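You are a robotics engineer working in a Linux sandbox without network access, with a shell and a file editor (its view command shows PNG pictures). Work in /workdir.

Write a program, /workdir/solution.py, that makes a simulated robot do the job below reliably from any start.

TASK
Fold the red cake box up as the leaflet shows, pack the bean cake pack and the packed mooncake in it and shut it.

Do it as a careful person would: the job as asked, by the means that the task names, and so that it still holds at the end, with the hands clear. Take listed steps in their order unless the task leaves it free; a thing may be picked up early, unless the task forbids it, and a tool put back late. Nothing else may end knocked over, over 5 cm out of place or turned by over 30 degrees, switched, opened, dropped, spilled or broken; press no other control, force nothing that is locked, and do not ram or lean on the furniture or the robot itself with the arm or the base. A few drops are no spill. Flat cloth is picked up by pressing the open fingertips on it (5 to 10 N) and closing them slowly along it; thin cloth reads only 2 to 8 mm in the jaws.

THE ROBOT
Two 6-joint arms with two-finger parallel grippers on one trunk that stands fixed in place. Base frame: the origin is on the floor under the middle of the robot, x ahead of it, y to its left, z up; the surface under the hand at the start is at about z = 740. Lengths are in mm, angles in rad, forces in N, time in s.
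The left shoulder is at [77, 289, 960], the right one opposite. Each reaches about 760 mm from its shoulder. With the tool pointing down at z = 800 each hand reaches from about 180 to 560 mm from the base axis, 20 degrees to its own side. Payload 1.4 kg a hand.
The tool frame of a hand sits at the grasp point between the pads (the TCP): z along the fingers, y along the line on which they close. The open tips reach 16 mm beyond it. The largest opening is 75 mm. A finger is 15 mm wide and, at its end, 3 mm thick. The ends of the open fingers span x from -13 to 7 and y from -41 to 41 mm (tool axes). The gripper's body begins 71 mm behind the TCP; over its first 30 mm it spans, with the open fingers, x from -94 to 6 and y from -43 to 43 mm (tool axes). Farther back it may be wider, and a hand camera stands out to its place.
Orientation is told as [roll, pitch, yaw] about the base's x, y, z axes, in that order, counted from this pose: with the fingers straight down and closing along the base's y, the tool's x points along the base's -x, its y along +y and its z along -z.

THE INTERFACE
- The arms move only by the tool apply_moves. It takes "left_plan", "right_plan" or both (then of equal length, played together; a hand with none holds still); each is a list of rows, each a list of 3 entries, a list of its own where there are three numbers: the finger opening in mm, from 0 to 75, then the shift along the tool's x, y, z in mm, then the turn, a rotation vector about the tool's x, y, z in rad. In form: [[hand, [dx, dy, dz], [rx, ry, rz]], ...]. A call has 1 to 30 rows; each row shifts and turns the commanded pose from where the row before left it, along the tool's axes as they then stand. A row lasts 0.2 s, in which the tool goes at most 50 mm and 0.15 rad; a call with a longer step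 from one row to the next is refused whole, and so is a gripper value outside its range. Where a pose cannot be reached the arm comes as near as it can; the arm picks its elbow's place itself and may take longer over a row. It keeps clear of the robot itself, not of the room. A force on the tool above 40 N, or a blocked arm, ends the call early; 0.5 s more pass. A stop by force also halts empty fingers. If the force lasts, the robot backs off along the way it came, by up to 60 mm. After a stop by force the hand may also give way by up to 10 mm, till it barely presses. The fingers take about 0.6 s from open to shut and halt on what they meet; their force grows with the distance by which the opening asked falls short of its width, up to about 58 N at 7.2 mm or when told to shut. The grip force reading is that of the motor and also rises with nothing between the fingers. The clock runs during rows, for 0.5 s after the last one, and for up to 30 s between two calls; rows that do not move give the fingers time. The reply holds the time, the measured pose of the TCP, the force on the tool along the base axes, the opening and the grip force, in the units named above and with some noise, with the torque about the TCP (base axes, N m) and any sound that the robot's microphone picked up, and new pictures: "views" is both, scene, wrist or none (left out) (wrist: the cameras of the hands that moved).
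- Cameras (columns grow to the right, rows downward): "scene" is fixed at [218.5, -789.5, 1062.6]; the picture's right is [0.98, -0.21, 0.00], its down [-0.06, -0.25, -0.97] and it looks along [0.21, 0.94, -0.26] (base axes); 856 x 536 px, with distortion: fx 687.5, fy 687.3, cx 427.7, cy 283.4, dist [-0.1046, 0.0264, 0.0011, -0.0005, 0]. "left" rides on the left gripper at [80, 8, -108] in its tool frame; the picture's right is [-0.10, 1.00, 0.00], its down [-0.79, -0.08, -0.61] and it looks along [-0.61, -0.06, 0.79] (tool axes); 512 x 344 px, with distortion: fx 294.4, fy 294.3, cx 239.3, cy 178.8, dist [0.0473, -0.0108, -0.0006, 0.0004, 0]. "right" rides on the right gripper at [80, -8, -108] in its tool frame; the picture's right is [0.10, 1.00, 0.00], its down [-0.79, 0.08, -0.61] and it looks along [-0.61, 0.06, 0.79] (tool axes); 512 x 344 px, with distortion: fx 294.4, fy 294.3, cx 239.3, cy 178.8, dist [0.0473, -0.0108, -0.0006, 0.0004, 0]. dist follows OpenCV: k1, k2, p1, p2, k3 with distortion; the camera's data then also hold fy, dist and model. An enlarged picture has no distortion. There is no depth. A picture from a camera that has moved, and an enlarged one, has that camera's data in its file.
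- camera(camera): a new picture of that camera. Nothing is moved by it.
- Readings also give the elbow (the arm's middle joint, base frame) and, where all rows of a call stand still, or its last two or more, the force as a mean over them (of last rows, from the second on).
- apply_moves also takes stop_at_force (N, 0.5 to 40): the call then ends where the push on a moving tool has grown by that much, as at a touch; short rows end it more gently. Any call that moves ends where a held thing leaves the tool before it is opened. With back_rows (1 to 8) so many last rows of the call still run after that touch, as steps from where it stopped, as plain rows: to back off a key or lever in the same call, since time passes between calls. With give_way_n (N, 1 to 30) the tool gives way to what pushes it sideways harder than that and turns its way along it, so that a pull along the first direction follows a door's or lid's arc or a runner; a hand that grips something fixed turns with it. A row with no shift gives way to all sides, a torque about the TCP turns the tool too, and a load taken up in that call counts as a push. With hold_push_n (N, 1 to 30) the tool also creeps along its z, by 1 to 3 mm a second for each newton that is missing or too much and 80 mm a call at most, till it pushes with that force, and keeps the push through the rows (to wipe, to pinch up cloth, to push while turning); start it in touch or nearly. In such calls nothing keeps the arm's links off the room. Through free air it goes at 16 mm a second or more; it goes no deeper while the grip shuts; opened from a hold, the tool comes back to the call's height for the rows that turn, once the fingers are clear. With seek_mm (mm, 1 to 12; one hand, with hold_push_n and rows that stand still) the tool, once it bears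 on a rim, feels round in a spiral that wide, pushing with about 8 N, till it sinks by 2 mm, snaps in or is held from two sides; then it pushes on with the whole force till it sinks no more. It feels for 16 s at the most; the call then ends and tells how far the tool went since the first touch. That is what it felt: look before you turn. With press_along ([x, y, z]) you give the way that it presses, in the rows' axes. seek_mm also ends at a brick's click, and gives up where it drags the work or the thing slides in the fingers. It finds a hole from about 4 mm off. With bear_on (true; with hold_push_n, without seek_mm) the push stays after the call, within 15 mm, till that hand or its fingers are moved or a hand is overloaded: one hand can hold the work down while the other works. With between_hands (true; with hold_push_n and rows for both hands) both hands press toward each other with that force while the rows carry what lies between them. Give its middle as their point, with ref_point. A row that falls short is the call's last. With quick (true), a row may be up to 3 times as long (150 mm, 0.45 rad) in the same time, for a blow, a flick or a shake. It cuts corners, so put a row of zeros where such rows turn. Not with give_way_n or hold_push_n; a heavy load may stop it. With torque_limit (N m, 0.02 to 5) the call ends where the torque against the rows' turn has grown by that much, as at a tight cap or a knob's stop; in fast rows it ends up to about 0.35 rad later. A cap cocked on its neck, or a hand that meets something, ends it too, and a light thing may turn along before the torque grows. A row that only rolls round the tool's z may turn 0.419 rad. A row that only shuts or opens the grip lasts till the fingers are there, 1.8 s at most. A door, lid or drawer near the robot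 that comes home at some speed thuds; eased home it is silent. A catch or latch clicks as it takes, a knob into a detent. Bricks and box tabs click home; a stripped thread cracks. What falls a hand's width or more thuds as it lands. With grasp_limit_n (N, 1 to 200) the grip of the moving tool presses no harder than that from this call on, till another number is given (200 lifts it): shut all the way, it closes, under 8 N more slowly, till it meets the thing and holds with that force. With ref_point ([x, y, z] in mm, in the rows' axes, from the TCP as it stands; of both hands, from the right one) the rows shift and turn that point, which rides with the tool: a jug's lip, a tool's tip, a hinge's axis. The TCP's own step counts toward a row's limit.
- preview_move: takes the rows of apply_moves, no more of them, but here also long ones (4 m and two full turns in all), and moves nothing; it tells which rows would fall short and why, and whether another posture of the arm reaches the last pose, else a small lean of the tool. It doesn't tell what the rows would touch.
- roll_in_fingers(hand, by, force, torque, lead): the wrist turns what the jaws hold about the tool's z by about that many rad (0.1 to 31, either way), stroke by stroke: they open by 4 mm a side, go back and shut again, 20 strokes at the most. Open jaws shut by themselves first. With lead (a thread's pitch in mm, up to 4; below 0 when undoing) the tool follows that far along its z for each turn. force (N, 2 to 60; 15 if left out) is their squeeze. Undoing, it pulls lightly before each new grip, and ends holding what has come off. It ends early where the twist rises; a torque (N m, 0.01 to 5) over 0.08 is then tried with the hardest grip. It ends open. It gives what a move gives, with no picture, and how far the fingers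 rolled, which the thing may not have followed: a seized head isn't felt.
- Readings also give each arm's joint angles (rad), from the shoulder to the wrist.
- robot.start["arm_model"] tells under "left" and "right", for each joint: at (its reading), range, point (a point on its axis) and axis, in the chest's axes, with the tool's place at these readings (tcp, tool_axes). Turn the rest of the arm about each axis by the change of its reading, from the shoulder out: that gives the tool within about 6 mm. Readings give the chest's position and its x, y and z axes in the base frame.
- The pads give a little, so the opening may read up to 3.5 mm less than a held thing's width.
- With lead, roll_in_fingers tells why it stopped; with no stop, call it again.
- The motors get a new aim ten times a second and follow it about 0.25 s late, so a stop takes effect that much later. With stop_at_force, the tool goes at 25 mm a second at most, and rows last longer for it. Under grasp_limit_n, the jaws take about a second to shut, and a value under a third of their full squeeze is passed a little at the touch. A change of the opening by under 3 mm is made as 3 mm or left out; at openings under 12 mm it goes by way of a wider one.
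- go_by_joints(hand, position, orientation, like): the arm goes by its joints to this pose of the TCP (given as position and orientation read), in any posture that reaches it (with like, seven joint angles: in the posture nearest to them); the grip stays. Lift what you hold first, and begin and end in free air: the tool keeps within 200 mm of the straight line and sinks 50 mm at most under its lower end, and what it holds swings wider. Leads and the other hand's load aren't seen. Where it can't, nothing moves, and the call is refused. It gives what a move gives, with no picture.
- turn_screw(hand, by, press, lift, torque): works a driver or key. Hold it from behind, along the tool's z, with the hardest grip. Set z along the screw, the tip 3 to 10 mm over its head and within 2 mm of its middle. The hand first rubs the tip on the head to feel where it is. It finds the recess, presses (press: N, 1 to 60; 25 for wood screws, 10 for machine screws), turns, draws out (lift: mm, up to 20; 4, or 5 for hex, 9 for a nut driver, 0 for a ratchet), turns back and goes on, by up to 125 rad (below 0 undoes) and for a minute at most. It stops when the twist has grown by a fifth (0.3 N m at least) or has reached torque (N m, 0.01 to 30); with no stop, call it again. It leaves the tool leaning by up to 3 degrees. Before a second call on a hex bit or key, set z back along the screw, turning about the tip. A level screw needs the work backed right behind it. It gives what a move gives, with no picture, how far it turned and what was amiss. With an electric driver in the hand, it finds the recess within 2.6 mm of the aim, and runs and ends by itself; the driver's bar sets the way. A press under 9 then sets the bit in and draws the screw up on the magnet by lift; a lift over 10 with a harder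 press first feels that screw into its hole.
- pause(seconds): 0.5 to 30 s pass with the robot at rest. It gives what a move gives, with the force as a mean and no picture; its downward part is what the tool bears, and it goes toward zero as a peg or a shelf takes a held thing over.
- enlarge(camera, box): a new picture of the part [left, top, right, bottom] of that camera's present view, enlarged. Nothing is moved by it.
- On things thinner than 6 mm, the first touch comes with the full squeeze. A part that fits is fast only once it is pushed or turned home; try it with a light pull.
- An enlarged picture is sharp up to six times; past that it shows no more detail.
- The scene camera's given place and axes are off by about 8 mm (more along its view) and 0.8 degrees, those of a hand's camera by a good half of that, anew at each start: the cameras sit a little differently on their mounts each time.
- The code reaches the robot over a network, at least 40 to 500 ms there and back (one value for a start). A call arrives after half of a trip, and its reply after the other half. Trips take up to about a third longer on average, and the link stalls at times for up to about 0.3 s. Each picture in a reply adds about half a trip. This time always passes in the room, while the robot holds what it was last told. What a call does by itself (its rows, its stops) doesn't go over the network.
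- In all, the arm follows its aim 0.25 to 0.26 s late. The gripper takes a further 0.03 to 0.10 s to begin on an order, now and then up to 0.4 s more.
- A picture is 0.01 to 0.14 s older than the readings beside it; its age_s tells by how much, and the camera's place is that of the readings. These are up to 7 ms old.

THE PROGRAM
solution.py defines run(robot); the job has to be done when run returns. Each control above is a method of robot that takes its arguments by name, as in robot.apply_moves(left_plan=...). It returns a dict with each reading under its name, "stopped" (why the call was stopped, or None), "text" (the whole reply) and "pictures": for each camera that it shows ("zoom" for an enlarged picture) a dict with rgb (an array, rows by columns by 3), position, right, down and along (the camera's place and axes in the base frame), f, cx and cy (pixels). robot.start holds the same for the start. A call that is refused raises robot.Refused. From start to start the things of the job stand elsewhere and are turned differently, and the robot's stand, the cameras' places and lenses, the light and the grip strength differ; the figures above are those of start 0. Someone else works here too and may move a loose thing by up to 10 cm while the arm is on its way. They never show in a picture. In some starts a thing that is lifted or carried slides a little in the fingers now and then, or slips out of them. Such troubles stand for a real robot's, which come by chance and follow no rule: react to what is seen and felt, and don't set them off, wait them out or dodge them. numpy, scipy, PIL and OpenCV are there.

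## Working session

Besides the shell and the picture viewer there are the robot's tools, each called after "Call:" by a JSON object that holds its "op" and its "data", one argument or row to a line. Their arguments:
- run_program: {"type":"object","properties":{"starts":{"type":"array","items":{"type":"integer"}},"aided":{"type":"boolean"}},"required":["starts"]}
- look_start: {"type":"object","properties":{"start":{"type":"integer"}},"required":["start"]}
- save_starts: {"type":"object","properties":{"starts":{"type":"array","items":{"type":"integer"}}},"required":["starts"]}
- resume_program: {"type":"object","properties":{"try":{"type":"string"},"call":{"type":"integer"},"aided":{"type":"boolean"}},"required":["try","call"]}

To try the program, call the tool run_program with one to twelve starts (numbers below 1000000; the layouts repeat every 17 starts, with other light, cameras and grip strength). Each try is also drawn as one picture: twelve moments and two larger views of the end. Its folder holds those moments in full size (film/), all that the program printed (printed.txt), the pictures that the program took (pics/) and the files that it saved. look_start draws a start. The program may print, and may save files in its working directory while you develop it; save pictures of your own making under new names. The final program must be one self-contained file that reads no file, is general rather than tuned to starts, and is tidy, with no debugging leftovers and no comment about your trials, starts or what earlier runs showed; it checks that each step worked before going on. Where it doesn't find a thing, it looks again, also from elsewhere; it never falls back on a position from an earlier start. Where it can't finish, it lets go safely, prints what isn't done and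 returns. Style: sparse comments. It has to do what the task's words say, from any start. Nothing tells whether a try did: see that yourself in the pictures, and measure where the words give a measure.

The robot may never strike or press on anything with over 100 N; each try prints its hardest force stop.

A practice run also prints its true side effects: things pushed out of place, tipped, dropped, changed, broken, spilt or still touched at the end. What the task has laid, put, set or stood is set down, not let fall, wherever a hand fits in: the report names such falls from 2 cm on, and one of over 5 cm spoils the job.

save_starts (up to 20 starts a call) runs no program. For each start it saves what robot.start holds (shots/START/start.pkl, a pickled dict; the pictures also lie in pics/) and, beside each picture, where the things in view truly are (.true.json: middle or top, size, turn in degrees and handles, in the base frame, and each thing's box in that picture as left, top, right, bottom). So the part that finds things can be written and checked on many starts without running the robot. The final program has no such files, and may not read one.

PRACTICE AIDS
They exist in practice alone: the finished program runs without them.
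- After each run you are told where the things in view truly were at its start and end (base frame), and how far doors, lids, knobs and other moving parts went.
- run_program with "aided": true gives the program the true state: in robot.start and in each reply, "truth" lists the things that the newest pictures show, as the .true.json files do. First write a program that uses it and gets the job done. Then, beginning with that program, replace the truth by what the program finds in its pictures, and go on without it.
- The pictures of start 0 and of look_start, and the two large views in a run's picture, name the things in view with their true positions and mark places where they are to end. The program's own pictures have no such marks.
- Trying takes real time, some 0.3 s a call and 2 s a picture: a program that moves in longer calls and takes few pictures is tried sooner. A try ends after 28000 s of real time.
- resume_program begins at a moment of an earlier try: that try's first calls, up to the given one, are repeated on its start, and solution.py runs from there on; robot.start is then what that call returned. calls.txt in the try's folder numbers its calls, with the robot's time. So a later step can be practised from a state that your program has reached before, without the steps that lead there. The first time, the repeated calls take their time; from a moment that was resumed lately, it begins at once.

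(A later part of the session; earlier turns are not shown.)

```bash
cd /workdir; wc -l dev/src/*.py; ls runs | tail -20
```

```text
  225 dev/src/a_geom.py
  439 dev/src/b_see.py
  225 dev/src/c_move.py
  485 dev/src/d_fold.py
  281 dev/src/e_items.py
   95 dev/src/f_shut.py
   34 dev/src/g_run.py
 1784 total
093_start14
093_start2
093_start8
094_start14
095_start14
096_start14
097_start14
098_start19
098_start22
098_start25
098_start28
098_start30
098_start31
099_start31
100_start31
101_start31
102_start31
103_start31
104_start31
105_start31
```

```bash
cd /workdir; cat dev/src/a_geom.py dev/src/b_see.py
```

```text
"""Folds the cake box, packs the bean cake pack and the mooncake in it and shuts it.

Poses are those of the fingertips in the box's frame: u from front wall to lid, v to the left, z up from the table.
Lengths are in mm, forces in N and, outside the kinematics, angles in degrees.
"""
import copy
import re
from collections import namedtuple
from contextlib import suppress
from typing import NamedTuple

import cv2
import numpy as np
from scipy.optimize import lsq_linear
from scipy.spatial.transform import Rotation

LEFT, RIGHT = 1, -1
HAND = {LEFT: 'left', RIGHT: 'right'}
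TABLE = 740.0
UP = np.array([0, 0, 1.0])
DEG = np.pi / 180
FINGERS_DOWN = np.diag([-1.0, 1, -1])


class Trouble(Exception):
    pass


def frame(rotation=np.eye(3), origin=(0, 0, 0)):
    M = np.eye(4)
    M[:3, :3], M[:3, 3] = rotation, origin
    return M


def inv(M):
    return frame(M[:3, :3].T, -M[:3, :3].T @ M[:3, 3])


def apply(M, points):
    return np.asarray(points, float) @ M[:3, :3].T + M[:3, 3]


def turn(vector):
    return cv2.Rodrigues(np.asarray(vector, float))[0]


def turn_of(R):
    return Rotation.from_matrix(R).as_rotvec()


def cos_sin(angle):
    return np.cos(angle * DEG), np.sin(angle * DEG)


def flat(x, y, yaw, z=TABLE):
    return frame(turn(yaw * DEG * UP), [x, y, z])


def xy_yaw(M):
    return np.array([M[0, 3], M[1, 3], np.arctan2(M[1, 0], M[0, 0]) / DEG])


def pose(u, v, z, yaw=0, pitch=0, roll=0):
    return frame(Rotation.from_euler('xyz', [roll, pitch, yaw], degrees=True).as_matrix() @ FINGERS_DOWN, [u, v, z])


def sided(s, u, v, z, yaw=0, pitch=0, roll=0):
    """A pose of the left hand, mirrored for the right one."""
    return pose(u, s * v, z, s * yaw, pitch, s * roll)


def rolled(s, place, roll, pitch):
    """The pads stay parallel to the box's sides while the wrist leans outward."""
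    return frame(turn([-s * roll * DEG, 0, 0]), place) @ pose(0, 0, 0, 0, pitch)


def leaning(s, u, v, z, lean=30, yaw=-90):
    return sided(s, u, v, z, yaw, -lean)


def shift(M, u=0, v=0, z=0):
    return frame(origin=[u, v, z]) @ M


def between(A, B, t):
    return frame(A[:3, :3] @ turn(t * turn_of(A[:3, :3].T @ B[:3, :3])), A[:3, 3] + t * (B[:3, 3] - A[:3, 3]))


def lookup(x, xs, rows):
    return [np.interp(x, xs, column) for column in np.array(rows, float).T]


def hinges(points, axes):
    """Twists (velocity at the origin, spin) of turns about these axes, as columns."""
    axes = np.atleast_2d(axes)
    return np.vstack([np.cross(points, axes).T, axes.T])


def slides(axes):
    return np.vstack([np.transpose(axes), np.zeros((3, len(axes)))])


# ---------------------------------------------------------------- the arms

JOINTS = [0, 1, 3, 4, 5, 6]
TIP = frame(origin=[-1, 0, 16])
STIFFNESS = np.array([80, 80, 80, 10, 10, 10.0])
LAG_UP = np.array([5, 10, 8, 7, 8, 6]) * 1e-3
LAG_DOWN = np.array([5, 16, 6, 10, 7, 7]) * 1e-3


class Arm:
    def __init__(self, start, s):
        model = start['arm_model'][HAND[s]]
        chest = frame(np.array(start['chest axes']).T, start['chest position'])
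        self.zero = np.array(model['at'])[JOINTS]
        self.range = np.array(model['range'])[JOINTS]
        self.points = apply(chest, model['point'])[JOINTS]
        axes = np.array(model['axis'])[JOINTS] @ chest[:3, :3].T
        self.axes = axes / np.linalg.norm(axes, axis=1)[:, None]
        self.home = chest @ frame(Rotation.from_matrix(np.array(model['tool_axes']).T).as_matrix(), model['tcp'])

    def chain(self, q):
        """The tool's pose, and each joint's point and axis."""
        R, p, points, axes = np.eye(3), np.zeros(3), [], []
        for point, axis, angle in zip(self.points, self.axes, q - self.zero):
            points.append(R @ point + p)
            axes.append(R @ axis)
            R = R @ turn(axis * angle)
            p = points[-1] - R @ point
        return frame(R, p) @ self.home, np.array(points), np.array(axes)

    def tool(self, q):
        return self.chain(q)[0]

    def jacobian(self, q, at=TIP):
        M, points, axes = self.chain(q)
        M = M @ at
        return M, hinges(points - M[:3, 3], axes)

    def give(self, q, force):
        """How far the joints' aims must lead for the fingertips to push with this force."""
        return self.jacobian(q)[1][:3].T @ force / 1000 / STIFFNESS

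    def solve(self, goal, q, force):
        """Joints that bring the fingertips to the goal; the orientation yields at the joints' limits."""
        give = self.give(q, force)
        low = self.range[:, 0] + 0.05 - np.minimum(give, 0) + [0, 0, 0.45, 0, 0, 0]
        high = self.range[:, 1] - 0.05 - np.maximum(give, 0)
        q = np.clip(q, low, high)
        for _ in range(40):
            M, J = self.jacobian(q)
            J[3:] *= 30
            error = np.r_[goal[:3, 3] - M[:3, 3], 30 * turn_of(goal[:3, :3] @ M[:3, :3].T)]
            step = np.linalg.solve(J.T @ J + np.eye(6), J.T @ error)
            if (q + step < low).any() or (q + step > high).any():
                step = lsq_linear(np.vstack([J, np.eye(6)]), np.r_[error, np.zeros(6)], (low - q, high - q), method='bvls').x
            size = np.abs(step).max()
            q = q + step * 0.3 / max(size, 0.3)
            if size < 2e-5:
                break
        return q, np.linalg.norm(error[:3]), np.linalg.norm(error[3:]) / 30 / DEG


# ---------------------------------------------------------------- the box

def rectangle(u0, u1, v0, v1):
    return [(u0, v0), (u1, v0), (u1, v1), (u0, v1)]


class Panel:
    """A convex piece of the blank, creased along a line through `at`, across the direction `out`."""

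    def __init__(self, parent, at, out, corners):
        self.parent, self.at, self.axis = parent, np.array([*at, 0.0]), np.array([out[1], -out[0], 0.0])
        p = np.array(corners, float)
        e = np.roll(p, -1, 0) - p
        self.corners = p if np.sum(p[:, 0] * e[:, 1] - p[:, 1] * e[:, 0]) > 0 else p[::-1]
        self.edges = np.roll(self.corners, -1, 0) - self.corners
        self.normals = self.edges[:, ::-1] * [1, -1] / np.linalg.norm(self.edges, axis=1)[:, None]

    def beyond(self, points):
        return (points @ self.normals.T - (self.normals * self.corners).sum(1)).max(1)


def cut_blank():
    ear = np.array([(64.5, 85), (127, 85), (124.5, 115), (111, 140), (67.5, 140), (64.5, 137)])
    wing = np.array([(131, 77), (242.5, 77), (218.2, 133.4), (180, 133.4), (165, 124), (150, 112), (138, 98), (132, 86)])
    tuck = [(249.5, 72), (290, 72), (299.5, 68.7), (306.7, 61.7), (309.5, 52)]
    inner = np.array([(-58.5, 163.1), (58.5, 163.1), (55.5, 227.5), (-55.5, 227.5)])
    panels = {
        'base': Panel(None, (0, 0), (1, 0), rectangle(-61.5, 61.5, -88.2, 88.2)),
        'front': Panel('base', (-61.5, 0), (-1, 0), rectangle(-129.3, -61.5, -85, 85)),
        'back': Panel('base', (61.5, 0), (1, 0), rectangle(61.5, 129.6, -85, 85)),
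        'lid': Panel('back', (129.6, 0), (1, 0), rectangle(129.6, 249.5, -77, 77)),
        'tuck': Panel('lid', (249.5, 0), (1, 0), tuck + [(u, -v) for u, v in tuck[::-1]]),
    }
    for s, side in HAND.items():
        for name, parent, v, corners in (
                (' front ear', 'front', 85, ear * [-1, 1]), (' back ear', 'back', 85, ear), (' wing', 'lid', 77, wing),
                (' outer', 'base', 88.2, rectangle(-62.7, 62.7, 88.2, 156.3)),
                (' top', side + ' outer', 156.3, rectangle(-59, 59, 156.3, 163.1)), (' inner', side + ' top', 163.1, inner)):
            panels[side + name] = Panel(parent, (0, s * v), (0, s), np.array(corners) * [1, s])
    return panels


PANELS = cut_blank()
CREASES = list(PANELS)[1:]


def fold(angles, base=np.eye(4)):
    """For each panel, the map from the flat blank's middle plane to its place."""
    F = {'base': base @ frame(origin=1.5 * UP)}
    for name in CREASES:
        panel = PANELS[name]
        R = turn(panel.axis * angles.get(name, 0) * DEG)
        F[name] = F[panel.parent] @ frame(R, panel.at - R @ panel.at)
    return F


def spot(angles, name, u, v, w=0):
    """Where a point of the blank, w off its middle plane, stands with the creases at these angles."""
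    return apply(fold(angles)[name], [u, v, w])


# ---------------------------------------------------------------- seeing

def rim_samples():
    """Points along the panels' edges: panel, u, v, outward normal, and whether the card is cut there."""
    rows = []
    for k, (name, panel) in enumerate(PANELS.items()):
        joined = [p for n, p in PANELS.items() if p.parent == name or n == panel.parent]
        for corner, edge, normal in zip(panel.corners, panel.edges, panel.normals):
            count = int(np.linalg.norm(edge) / 4)
            for u, v in corner + (np.arange(count)[:, None] + 0.5) / max(count, 1) * edge:
                notch = name == 'front' and abs(v) < 15 and u < -100
                tab = abs(v) > 225 and 19 < abs(u) < 46
                if not notch and not tab:
                    rows.append([k, u, v, *normal, all(p.beyond(np.array([[u, v]]) + normal)[0] > 0 for p in joined)])
    return np.array(rows)


def face_samples():
    grid = np.mgrid[-130:310:16, -232:233:16].reshape(2, -1).T
    return np.array([[k, u, v] for k, panel in enumerate(PANELS.values()) for u, v in grid[panel.beyond(grid) < -4]])


RIM, FACE = rim_samples(), face_samples()


def placed(F, samples):
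    M = np.array(list(F.values()))[samples[:, 0].astype(int)]
    return np.einsum('nij,nj->ni', M[:, :3, :2], samples[:, 1:3]) + M[:, :3, 3]


def borne_by(crease):
    """Which panels move with this crease."""
    moved = {crease}
    for name, panel in PANELS.items():
        if panel.parent in moved:
            moved.add(name)
    return np.array([name in moved for name in PANELS])


def depth(F, eye, rays):
    """How far each ray goes till it meets the box."""
    nearest = np.full(len(rays), np.inf)
    for name, M in F.items():
        o, d = (eye - M[:3, 3]) @ M[:3, :3], rays @ M[:3, :3]
        t = -o[2] / (d[:, 2] + 1e-12)
        hit = (t > 0) & (PANELS[name].beyond(o[:2] + t[:, None] * d[:, :2]) < 0.8)
        nearest[hit] = np.minimum(nearest, t)[hit]
    return nearest


def redness(rgb):
    return (rgb[..., 0] - rgb[..., 1]) / (rgb[..., 0] + rgb[..., 1] + 12)


def is_red(rgb):
    return (redness(rgb) > 0.25) & (rgb[..., 1] - rgb[..., 2] < 0.14 * rgb[..., 0] + 4)


def is_hand(rgb):
    return (rgb.max(-1) < 95) & (redness(rgb) < 0.22) & (rgb[..., 2] - rgb[..., 0] < 0.2 * rgb[..., 2] + 4)


class Shot:
    """A picture of a hand's camera, with the readings that go with it."""

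    def __init__(self, reply, s, arm):
        picture, hand = reply['pictures'][HAND[s]], HAND[s]
        self.s, self.opening = s, reply[hand + '_opening']
        self.rgb = cv2.GaussianBlur(picture['rgb'].astype(np.float32), (0, 0), 0.7)
        self.focal, self.centre = np.array([picture['f'], picture['fy']]), np.array([picture['cx'], picture['cy']])
        self.dist = picture['dist']
        self.q, self.load = joints(reply, s), joint_load(reply, s, arm)

    def project(self, camera, points):
        p = (points - camera[:3, 3]) @ camera[:3, :3]
        x, y = (p[..., k] / np.maximum(p[..., 2], 1e-3) for k in (0, 1))
        r = np.minimum(x * x + y * y, 2)
        k1, k2, p1, p2, k3 = self.dist
        g = 1 + r * (k1 + r * (k2 + r * k3))
        bent = [x * g + 2 * p1 * x * y + p2 * (r + 2 * x * x), y * g + 2 * p2 * x * y + p1 * (r + 2 * y * y)]
        return np.stack(bent, -1) * self.focal + self.centre

    def inside(self, pixels, margin=3):
        return ((pixels > margin) & (pixels < np.array(self.rgb.shape[1::-1]) - 1 - margin)).all(-1)

    def colours(self, pixels):
        p = np.clip(pixels, -9, 9999).astype(np.float32).reshape(len(pixels), -1, 2)
        rgb = cv2.remap(self.rgb, p[..., 0], p[..., 1], cv2.INTER_LINEAR, borderMode=cv2.BORDER_REPLICATE)
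        return rgb.reshape(*pixels.shape[:-1], 3)

    def redmap(self, pixels):
        """1 on red, -1 on anything else, 0 where the picture doesn't tell."""
        rgb = self.colours(pixels)
        return np.where(is_red(rgb), 1, np.where(is_hand(rgb), 0, -1)) * self.inside(pixels)

    def rim(self, camera, F):
        """The edges that should show: the outline of the red, and the brown strips where the card is cut."""
        eye = camera[:3, 3]
        panel = RIM[:, 0].astype(int)
        M = np.array(list(F.values()))[panel]
        face = M[:, :3, 2] * np.sign(((eye - M[:, :3, 3]) * M[:, :3, 2]).sum(1))[:, None]
        middle, out = placed(F, RIM), np.einsum('nij,nj->ni', M[:, :3, :2], RIM[:, 3:5])
        keep = self.inside(self.project(camera, middle), 5) & ((middle - eye) @ camera[:3, 2] > 20)
        panel, face, middle, out, cut = panel[keep], face[keep], middle[keep], out[keep], RIM[keep, 5] > 0
        distance = np.linalg.norm(middle - eye, axis=1)
        ray = (middle - eye) / distance[:, None]
        across = np.cross(ray, np.cross(face, out))
        across *= (np.sign((across * out).sum(1)) / np.linalg.norm(across, axis=1))[:, None]
        probe = across * np.maximum(3.5 / self.focal[0], 3.5 / distance)[:, None]
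        outside, within, here = depth(F, eye, np.vstack([ray + probe, ray - probe, ray])).reshape(3, -1)
        outline = np.isinf(outside) & np.isfinite(within)
        width = -3 * (ray * out).sum(1) * self.focal[0] / distance
        strip = cut & (width > np.where(outline, 2.1, 1.3)) & (here > distance - 2) & (outside > distance - 4)
        keep = outline | strip
        points = (middle + 1.5 * face * ~strip[:, None])[keep]
        pixels = self.project(camera, points)
        along = self.project(camera, points + np.cross(face, out)[keep]) - pixels
        normal = along[:, ::-1] * [1, -1] / np.linalg.norm(along, axis=1)[:, None]
        normal *= np.sign(((self.project(camera, points + across[keep]) - pixels) * normal).sum(1))[:, None]
        return panel[keep], points, pixels, normal, np.where(strip, width, 0)[keep]

    def find(self, pixels, normal, width, reach):
        """Offsets along the normals to the nearest edge of red, or to the nearest cut edge where width is given."""
        pad = 16
        steps = np.arange(-2 * np.ceil(np.max(reach)) - pad, 2 * np.ceil(np.max(reach)) + pad + 1) / 2
        rgb = self.colours(pixels[:, None] + steps[None, :, None] * normal[:, None])
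        red, hand, ratio, level = is_red(rgb), is_hand(rgb), redness(rgb), rgb[..., 0] - rgb[..., 1]
        brown = (rgb[..., 1] - rgb[..., 2]) / (rgb[..., 0] + rgb[..., 1] + 12)
        rows, mid = np.arange(len(pixels))[:, None], np.arange(pad, len(steps) - pad)[None]
        gap = np.clip(np.round(width + 3), 6, pad - 2).astype(int)[:, None]
        strip = width[:, None] > 0

        def strength(at):
            ridge = sum(brown[rows, at + k * (gap // 4)] - brown[rows, at + k * gap] for k in (-1, 1))
            return np.where(strip, ridge, level[rows, at - 1] - level[rows, at + 1])

        before, peak, after = strength(mid - 1), strength(mid), strength(mid + 1)
        ends = (ratio[rows, mid + gap] < 0.15) & ~hand[rows, mid + gap]
< truncated lines 364-369 >
...bs(steps[mid]), 1e9).argmin(1)[:, None]
        offset = steps[best[1] + pad] + 0.25 * (before - after)[best] / ((before - 2 * peak + after)[best] - 1e-9)
        centre = len(steps) // 2
        return offset[:, 0], good.any(1), hand[:, centre - 7] | hand[:, centre + 7]


def joints(reply, s):
    return np.array(reply[HAND[s] + '_joint angles'])[JOINTS]


def joint_load(reply, s, arm):
    wrench = np.r_[np.array(reply[HAND[s] + '_force']) / 1000, reply[HAND[s] + '_wrist_torque']]
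    return -arm.jacobian(joints(reply, s), np.eye(4))[1].T @ wrench


def read_pose(reply, s):
    R = Rotation.from_euler('xyz', reply[HAND[s] + '_orientation']).as_matrix()
    return frame(R @ FINGERS_DOWN, reply[HAND[s] + '_position'])


def fingertip_pixel(brightness, near):
    corner = np.round(near).astype(int) - [40, 36]
    window = brightness[corner[1]:corner[1] + 84, corner[0]:corner[0] + 80]
    window = cv2.resize(window, None, fx=4, fy=4, interpolation=cv2.INTER_CUBIC)
    dark, light = np.percentile(window, [3, 70])
    for _ in range(2):
        labels = cv2.connectedComponents((window < (dark + light) / 2).astype(np.uint8))[1]
        y, x = np.nonzero(labels == np.bincount(labels[-1], minlength=2)[1:].argmax() + 1)
        if len(y) < 200 or y.min() < 20 or y.min() > len(window) - 30:
            raise Trouble('the fingertips do not show in the pictures')
        top, column = y.min(), x[(y >= y.min() + 4) & (y < y.min() + 12)].mean()
        strip = window[:, max(int(column) - 3, 0):int(column) + 4]
        dark, light = np.median(strip[top + 16:top + 28]), np.median(strip[top - 20:top - 8])
    return corner + np.array([column + 0.5, top]) / 4 - 0.5


# An arm's errors: joint offsets, sag, yield under load, the offsets' local part, its foot and its camera's mount.
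ARM_MEAN = np.r_[np.zeros(6), 0, 0.06, 0.02, 0.12, 0.03, 0, np.array([-1.5, -1, -0.7, -4.5, -8, -8]) * 1e-3, np.zeros(18)]
LOCAL_SD = np.array([0.1, 0.1, 0.12, 0.25, 0.25, 0.25]) * DEG
ARM_SD = np.r_[np.full(6, 2 * DEG), np.full(6, 0.05), np.array([1, 0.7, 0.7, 2, 3, 4]) * 1e-3, LOCAL_SD,
               4, 4, 4, np.full(3, 0.6 * DEG), 4, 4, 8, np.full(3, 0.6 * DEG)]
ARM = {LEFT: np.arange(36), RIGHT: np.arange(36, 72)}
BOX = np.arange(72, 78)
PLACE, TILT, HEEL = BOX[[0, 1, 5]], BOX[4], np.array([61.5, 0, 0])
CREASE = {name: 78 + k for k, name in enumerate(CREASES)}


Fit = namedtuple('Fit', 'score share x P guess amiss')


class Belief:
    """A Kalman estimate of the arms' errors, the box's place and the angles of its creases."""

    def __init__(self, start):
        self.arms = {s: Arm(start, s) for s in HAND}
        self.mounts, self.fixed, self.last_q = {}, set(), {s: joints(start, s) for s in HAND}
        for s, hand in HAND.items():
            picture = start['pictures'][hand]
            axes = Rotation.from_matrix(np.array([picture[k] for k in ('right', 'down', 'along')]).T).as_matrix()
            self.mounts[s] = inv(read_pose(start, s)) @ frame(axes, picture['position'])
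        self.x = np.r_[ARM_MEAN, ARM_MEAN, np.zeros(6 + len(CREASES))]
        self.P = np.diag(np.r_[ARM_SD, ARM_SD, 20, 20, 0.2, 0.05, 0.05, 8, np.full(len(CREASES), 0.1)] ** 2)

    def __getitem__(self, crease):
        return self.x[CREASE[crease]]

    def sd(self, crease):
        return np.sqrt(self.P[CREASE[crease], CREASE[crease]])

    @property
    def place(self):
        return self.x[PLACE]

    def reset(self, index, mean, sd):
        self.x[index] = mean
        self.P[index, :] = self.P[:, index] = 0
        self.P[index, index] = np.square(sd)

    def expect(self, creases):
        for name, (mean, sd) in creases.items():
            if name not in self.fixed:
                self.reset(CREASE[name], mean, sd)

    def fix(self, creases):
        self.expect({name: (angle, 0.3) for name, angle in creases.items()})
        self.fixed |= set(creases)

    def doubt(self, degrees, *creases):
        """These creases, if bent, may have given a little."""
        self.expect({name: (self[name], max(degrees, self.sd(name))) for name in creases if abs(self[name]) > 3})

    def loosen(self, mm, tilt):
        """The box may have moved by about so much, and may be tilted."""
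        angles = [k for name, k in CREASE.items() if name not in self.fixed]
        self.P[PLACE, PLACE] += np.square([mm, mm, 0.35 * mm])
        self.P[angles, angles] += (0.25 * tilt) ** 2
        self.reset(BOX[2:5], 0, [1.5 * tilt, tilt, tilt])

    def moved(self, place, mm):
        self.x[PLACE] = place
        self.loosen(mm, 0.3)

    def nearness(self, s, q):
        return np.exp(-np.linalg.norm(q - self.last_q[s]) / 0.8)

    def tool(self, s, q, load=0, x=None):
        """The tool's true pose at these joint readings, and its twists by the arm's errors."""
        offset, sag, give, local, foot = (self.x if x is None else x)[ARM[s][:30]].reshape(5, 6)
        arm = self.arms[s]
        M, points, axes = arm.chain(q)
        lever = (np.cross(apply(M, [-44, 0, -100]) - points, -UP) * axes).sum(1) / 1000
        M, points, axes = arm.chain(q + offset + sag * lever + give * load + local * self.nearness(s, q))
        R, G = turn(foot[3:]), hinges(points, axes)
        twists = np.hstack([G, G * lever, G * load, G, slides(np.eye(3)), hinges(points[0], np.eye(3))])
        return frame(R, foot[:3] + points[0] - R @ points[0]) @ M, twists

    def camera(self, shot, x=None):
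        x = self.x if x is None else x
        M, twists = self.tool(shot.s, shot.q, shot.load, x)
        mount = x[ARM[shot.s][30:]]
        C = M @ self.mounts[shot.s] @ frame(turn(mount[3:]), mount[:3])
        G = np.zeros((6, len(x)))
        G[:, ARM[shot.s]] = np.hstack([twists, slides(C[:3, :3].T), hinges(C[:3, 3], C[:3, :3].T)])
        return C, G

    def panels(self, x=None):
        x = self.x if x is None else x
        u, v, z, roll, pitch, yaw = x[BOX]
        R = turn([roll * DEG, pitch * DEG, 0])
        return fold({name: x[k] for name, k in CREASE.items()}, flat(u, v, yaw, TABLE + z) @ frame(R, HEEL - R @ HEEL))

    def panel_twists(self, F):
        B = F['base']
        G = {'base': np.zeros((6, len(self.x)))}
        G['base'][:, BOX] = np.hstack([slides(np.eye(3)), hinges(apply(B, HEEL), B[:3, :2].T) * DEG, hinges(B[:3, 3], UP) * DEG])
        for name, k in CREASE.items():
            panel = PANELS[name]
            G[name] = G[panel.parent].copy()
            G[name][:, [k]] = hinges(apply(F[name], panel.at), F[name][:3, :3] @ panel.axis) * DEG
        return np.array(list(G.values()))

    def see_fingertips(self, shots):
        """Where the open fingertips stand in these pictures of one hand tells how its camera sits."""
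        shot = shots[0]
        index = ARM[shot.s][30:]
        brightness = np.percentile([s.rgb.max(2) for s in shots], 80, axis=0).astype(np.float32)
        tips = np.array([[6, side * (shot.opening / 2 + 1.5), 16] for side in (-1, 1)])

        def pixels(mount):
            return shot.project(self.mounts[shot.s] @ frame(turn(mount[3:]), mount[:3]), tips).ravel()

        seen = np.concatenate([fingertip_pixel(brightness, near) for near in pixels(np.zeros(6)).reshape(2, 2)])
        x, H = self.x, np.zeros((4, len(self.x)))
        for _ in range(4):
            H[:, index] = np.transpose([pixels(x[index] + step) - pixels(x[index]) for step in np.eye(6) * 1e-3]) * 1e3
            gain = self.P @ H.T @ np.linalg.inv(H @ self.P @ H.T + 0.7 * np.eye(4))
            x = self.x + gain @ (seen - pixels(x[index]) + H @ (x - self.x))
        self.x, self.P = x, self.P - gain @ H @ self.P

    def refine(self, shots, x, reaches):
        """Draws the model's edges onto the pictures' edges, searching less widely each round."""
        prior = np.linalg.inv(self.P)
        for limit in reaches:
            F = self.panels(x)
            twists, parts = self.panel_twists(F), []
            for shot in shots:
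                C, G = self.camera(shot, x)
                panel, points, pixels, normal, width = shot.rim(C, F)
                if len(panel):
                    g = np.stack([((shot.project(C, points + e / 10) - pixels) * normal).sum(1) * 10 for e in np.eye(3)], 1)
                    J = np.einsum('ni,nij->nj', np.c_[g, np.cross(points, g)], twists[panel] - G)
                    reach = np.clip(3 * np.sqrt((J @ self.P * J).sum(1)), min(4, limit), limit)
                    offset, found, _ = shot.find(pixels, normal, width, reach)
                    parts.append(np.c_[offset, reach, 1 + np.linalg.norm(g, axis=1), J][found])
            data = np.vstack(parts + [np.zeros((0, 3 + len(x)))])
            (offset, reach, noise), J, step = data[:, :3].T, data[:, 3:], np.zeros(len(x))
            for _ in range(6):
                weight = (1 + ((offset - J @ step) / (0.35 * reach)) ** 2) ** -2 / np.maximum(noise, reach / 3) ** 2
                information = prior + J.T @ (J * weight[:, None])
                step = np.linalg.solve(information, J.T @ (weight * offset) + prior @ (self.x - x))
            x = x + step
        return x, information

    def support(self, shots, x):
        """For each panel: how many edge samples the pictures bear out, how many should show, and a score."""
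        F, count = self.panels(x), len(PANELS)
        faces, hits, due, amiss = placed(F, FACE), np.zeros(count), np.zeros(count), np.zeros(count)
        for shot in shots:
            C = self.camera(shot, x)[0]
            panel, _, pixels, normal, width = shot.rim(C, F)
            if len(panel):
                offset, found, hidden = shot.find(pixels, normal, width, 4)
                hits += np.bincount(panel, found * np.exp(-offset ** 2 / 12), count)
                due += np.bincount(panel, found | ~hidden, count)
            amiss += np.bincount(FACE[:, 0], shot.redmap(shot.project(C, faces)) < 0, count)
        return hits, due, hits - 0.25 * due - amiss

    def scan_crease(self, shots, x, name):
        k, sd = CREASE[name], self.sd(name)
        low, high = np.clip(self.x[k] + np.array([-2.6, 2.6]) * sd, -45, 93 if name == 'lid' else 180)
        angles = np.arange(low, high, 1.2 if name in ('back', 'lid') else 2.5)
        trials = np.tile(x, (len(angles) + 1, 1))
        trials[1:, k] = angles
        scores = [self.support(shots, trial)[2].sum() - 0.7 * ((trial[k] - self.x[k]) / sd) ** 2 for trial in trials]
        return trials[np.argmax(scores)]

    def scan_place(self, shots, mm, degrees):
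        """The place nearby at which the box covers red and has none around it."""
        F = self.panels()
        faces, halo = placed(F, FACE), placed(F, np.c_[RIM[::2, 0], RIM[::2, 1:3] + 12 * RIM[::2, 3:5]])
        views = []
        for shot in shots:
            C = self.camera(shot)[0]
            clear = halo[np.isinf(depth(F, C[:3, 3], halo - C[:3, 3]))]
            views.append((shot, C, np.vstack([faces[::2], clear]), np.r_[np.ones(len(faces[::2])), -np.ones(len(clear))]))
        here = best = self.place
        while mm > 8:
            grid = np.mgrid[-mm:mm:15j, -mm:mm:15j, 0:0:1j].reshape(3, -1).T + [*best[:2], 0]
            scores = []
            for yaw in best[2] + np.linspace(-degrees, degrees, 13):
                total = 0
                for shot, C, points, sign in views:
                    turned = apply(flat(0, 0, yaw) @ inv(flat(*here)), points)
                    total = total + np.minimum(shot.redmap(shot.project(C, turned + grid[:, None])) * sign, 0.4).sum(1)
                scores.append((total.max(), *grid[total.argmax(), :2], yaw))
            best, mm, degrees = np.array(max(scores)[1:]), mm / 4, degrees / 4
        return best

    def variant(self):
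        other = copy.copy(self)
        other.x, other.P = self.x.copy(), self.P.copy()
        return other

    def guesses(self, search, otherwise):
        """The box as expected, with its creases otherwise, or tipped back onto its lid."""
        guesses = [self]
        if otherwise:
            guesses.append(self.variant())
            guesses[-1].expect(otherwise)
        elif search and 8 < self['back'] < 55:
            guesses.append(self.variant())
            guesses[-1].reset([TILT, CREASE['back']], self['back'], 8)
            guesses[-1].P[TILT, CREASE['back']] = guesses[-1].P[CREASE['back'], TILT] = 55
        return guesses

    def shoved(self, shots, search):
        other = self.variant()
        other.reset(PLACE, self.scan_place(shots, *search), [15, 15, 5])
        return other

    def fit(self, shots):
        unsure = [name for name in CREASES if self.sd(name) > 4]
        x, information = self.refine(shots, self.x, (28, 22, 16, 11, 7, 5, 3, 3))
        for _ in range(2 if unsure else 0):
            for name in unsure:
                x = self.scan_crease(shots, x, name)
            x, information = self.refine(shots, x, (9, 6, 4, 3, 3))
        hits, due, score = self.support(shots, x)
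        amiss = [name for name in CREASES if name not in {*unsure, *self.fixed} and (hits - 0.6 * due) @ borne_by(name) < -5]
        return Fit(score.sum(), hits.sum() / max(due.sum(), 50), x, np.linalg.inv(information), self, amiss)

    def see(self, shots, search=None, otherwise=None):
        """Takes in these pictures, if the model can be made to match them."""
        for shot in shots:
            local, keep = ARM[shot.s][18:24], 0.85 * self.nearness(shot.s, shot.q)
            self.x[local] *= keep
            self.P[local, :] *= keep
            self.P[:, local] *= keep
            self.P[local, local] += (1 - keep ** 2) * LOCAL_SD ** 2
            self.last_q[shot.s] = shot.q
        guesses, fits = self.guesses(search, otherwise), []
        for shoved in (False, True)[:1 + bool(search)]:
            for k, guess in enumerate(guesses):
                if k and otherwise and not shoved or all(fit.share < 0.7 for fit in fits):
                    fits.append((guess.shoved(shots, search) if shoved else guess).fit(shots))
        best = max(fits, key=lambda fit: fit.score)
        if search and best.amiss:
            guess = best.guess.variant()
            guess.expect({name: (guess[name], 12) for name in best.amiss})
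            other = guess.fit(shots)
            best = other if other.score > best.score + 8 else best
        if best.share > 0.5:
            self.x, self.P = best.x, best.P
        return best.share > 0.5

    def find_blank(self, shots):
        """Starts from the largest red patch on the table's plane."""
        grid = np.dstack([*np.mgrid[0:900:8, -700:700:8], np.full((113, 175), TABLE)])
        votes = sum(shot.redmap(shot.project(self.camera(shot)[0], grid)) for shot in shots)
        count, labels, stats, _ = cv2.connectedComponentsWithStats((votes > 0).astype(np.uint8))
        if count < 2:
            return False
        self.x[BOX[:2]] = grid[labels == 1 + stats[1:, cv2.CC_STAT_AREA].argmax()].mean(0)[:2] - [50, 0]
        return self.see(shots, search=(100, 60))
```

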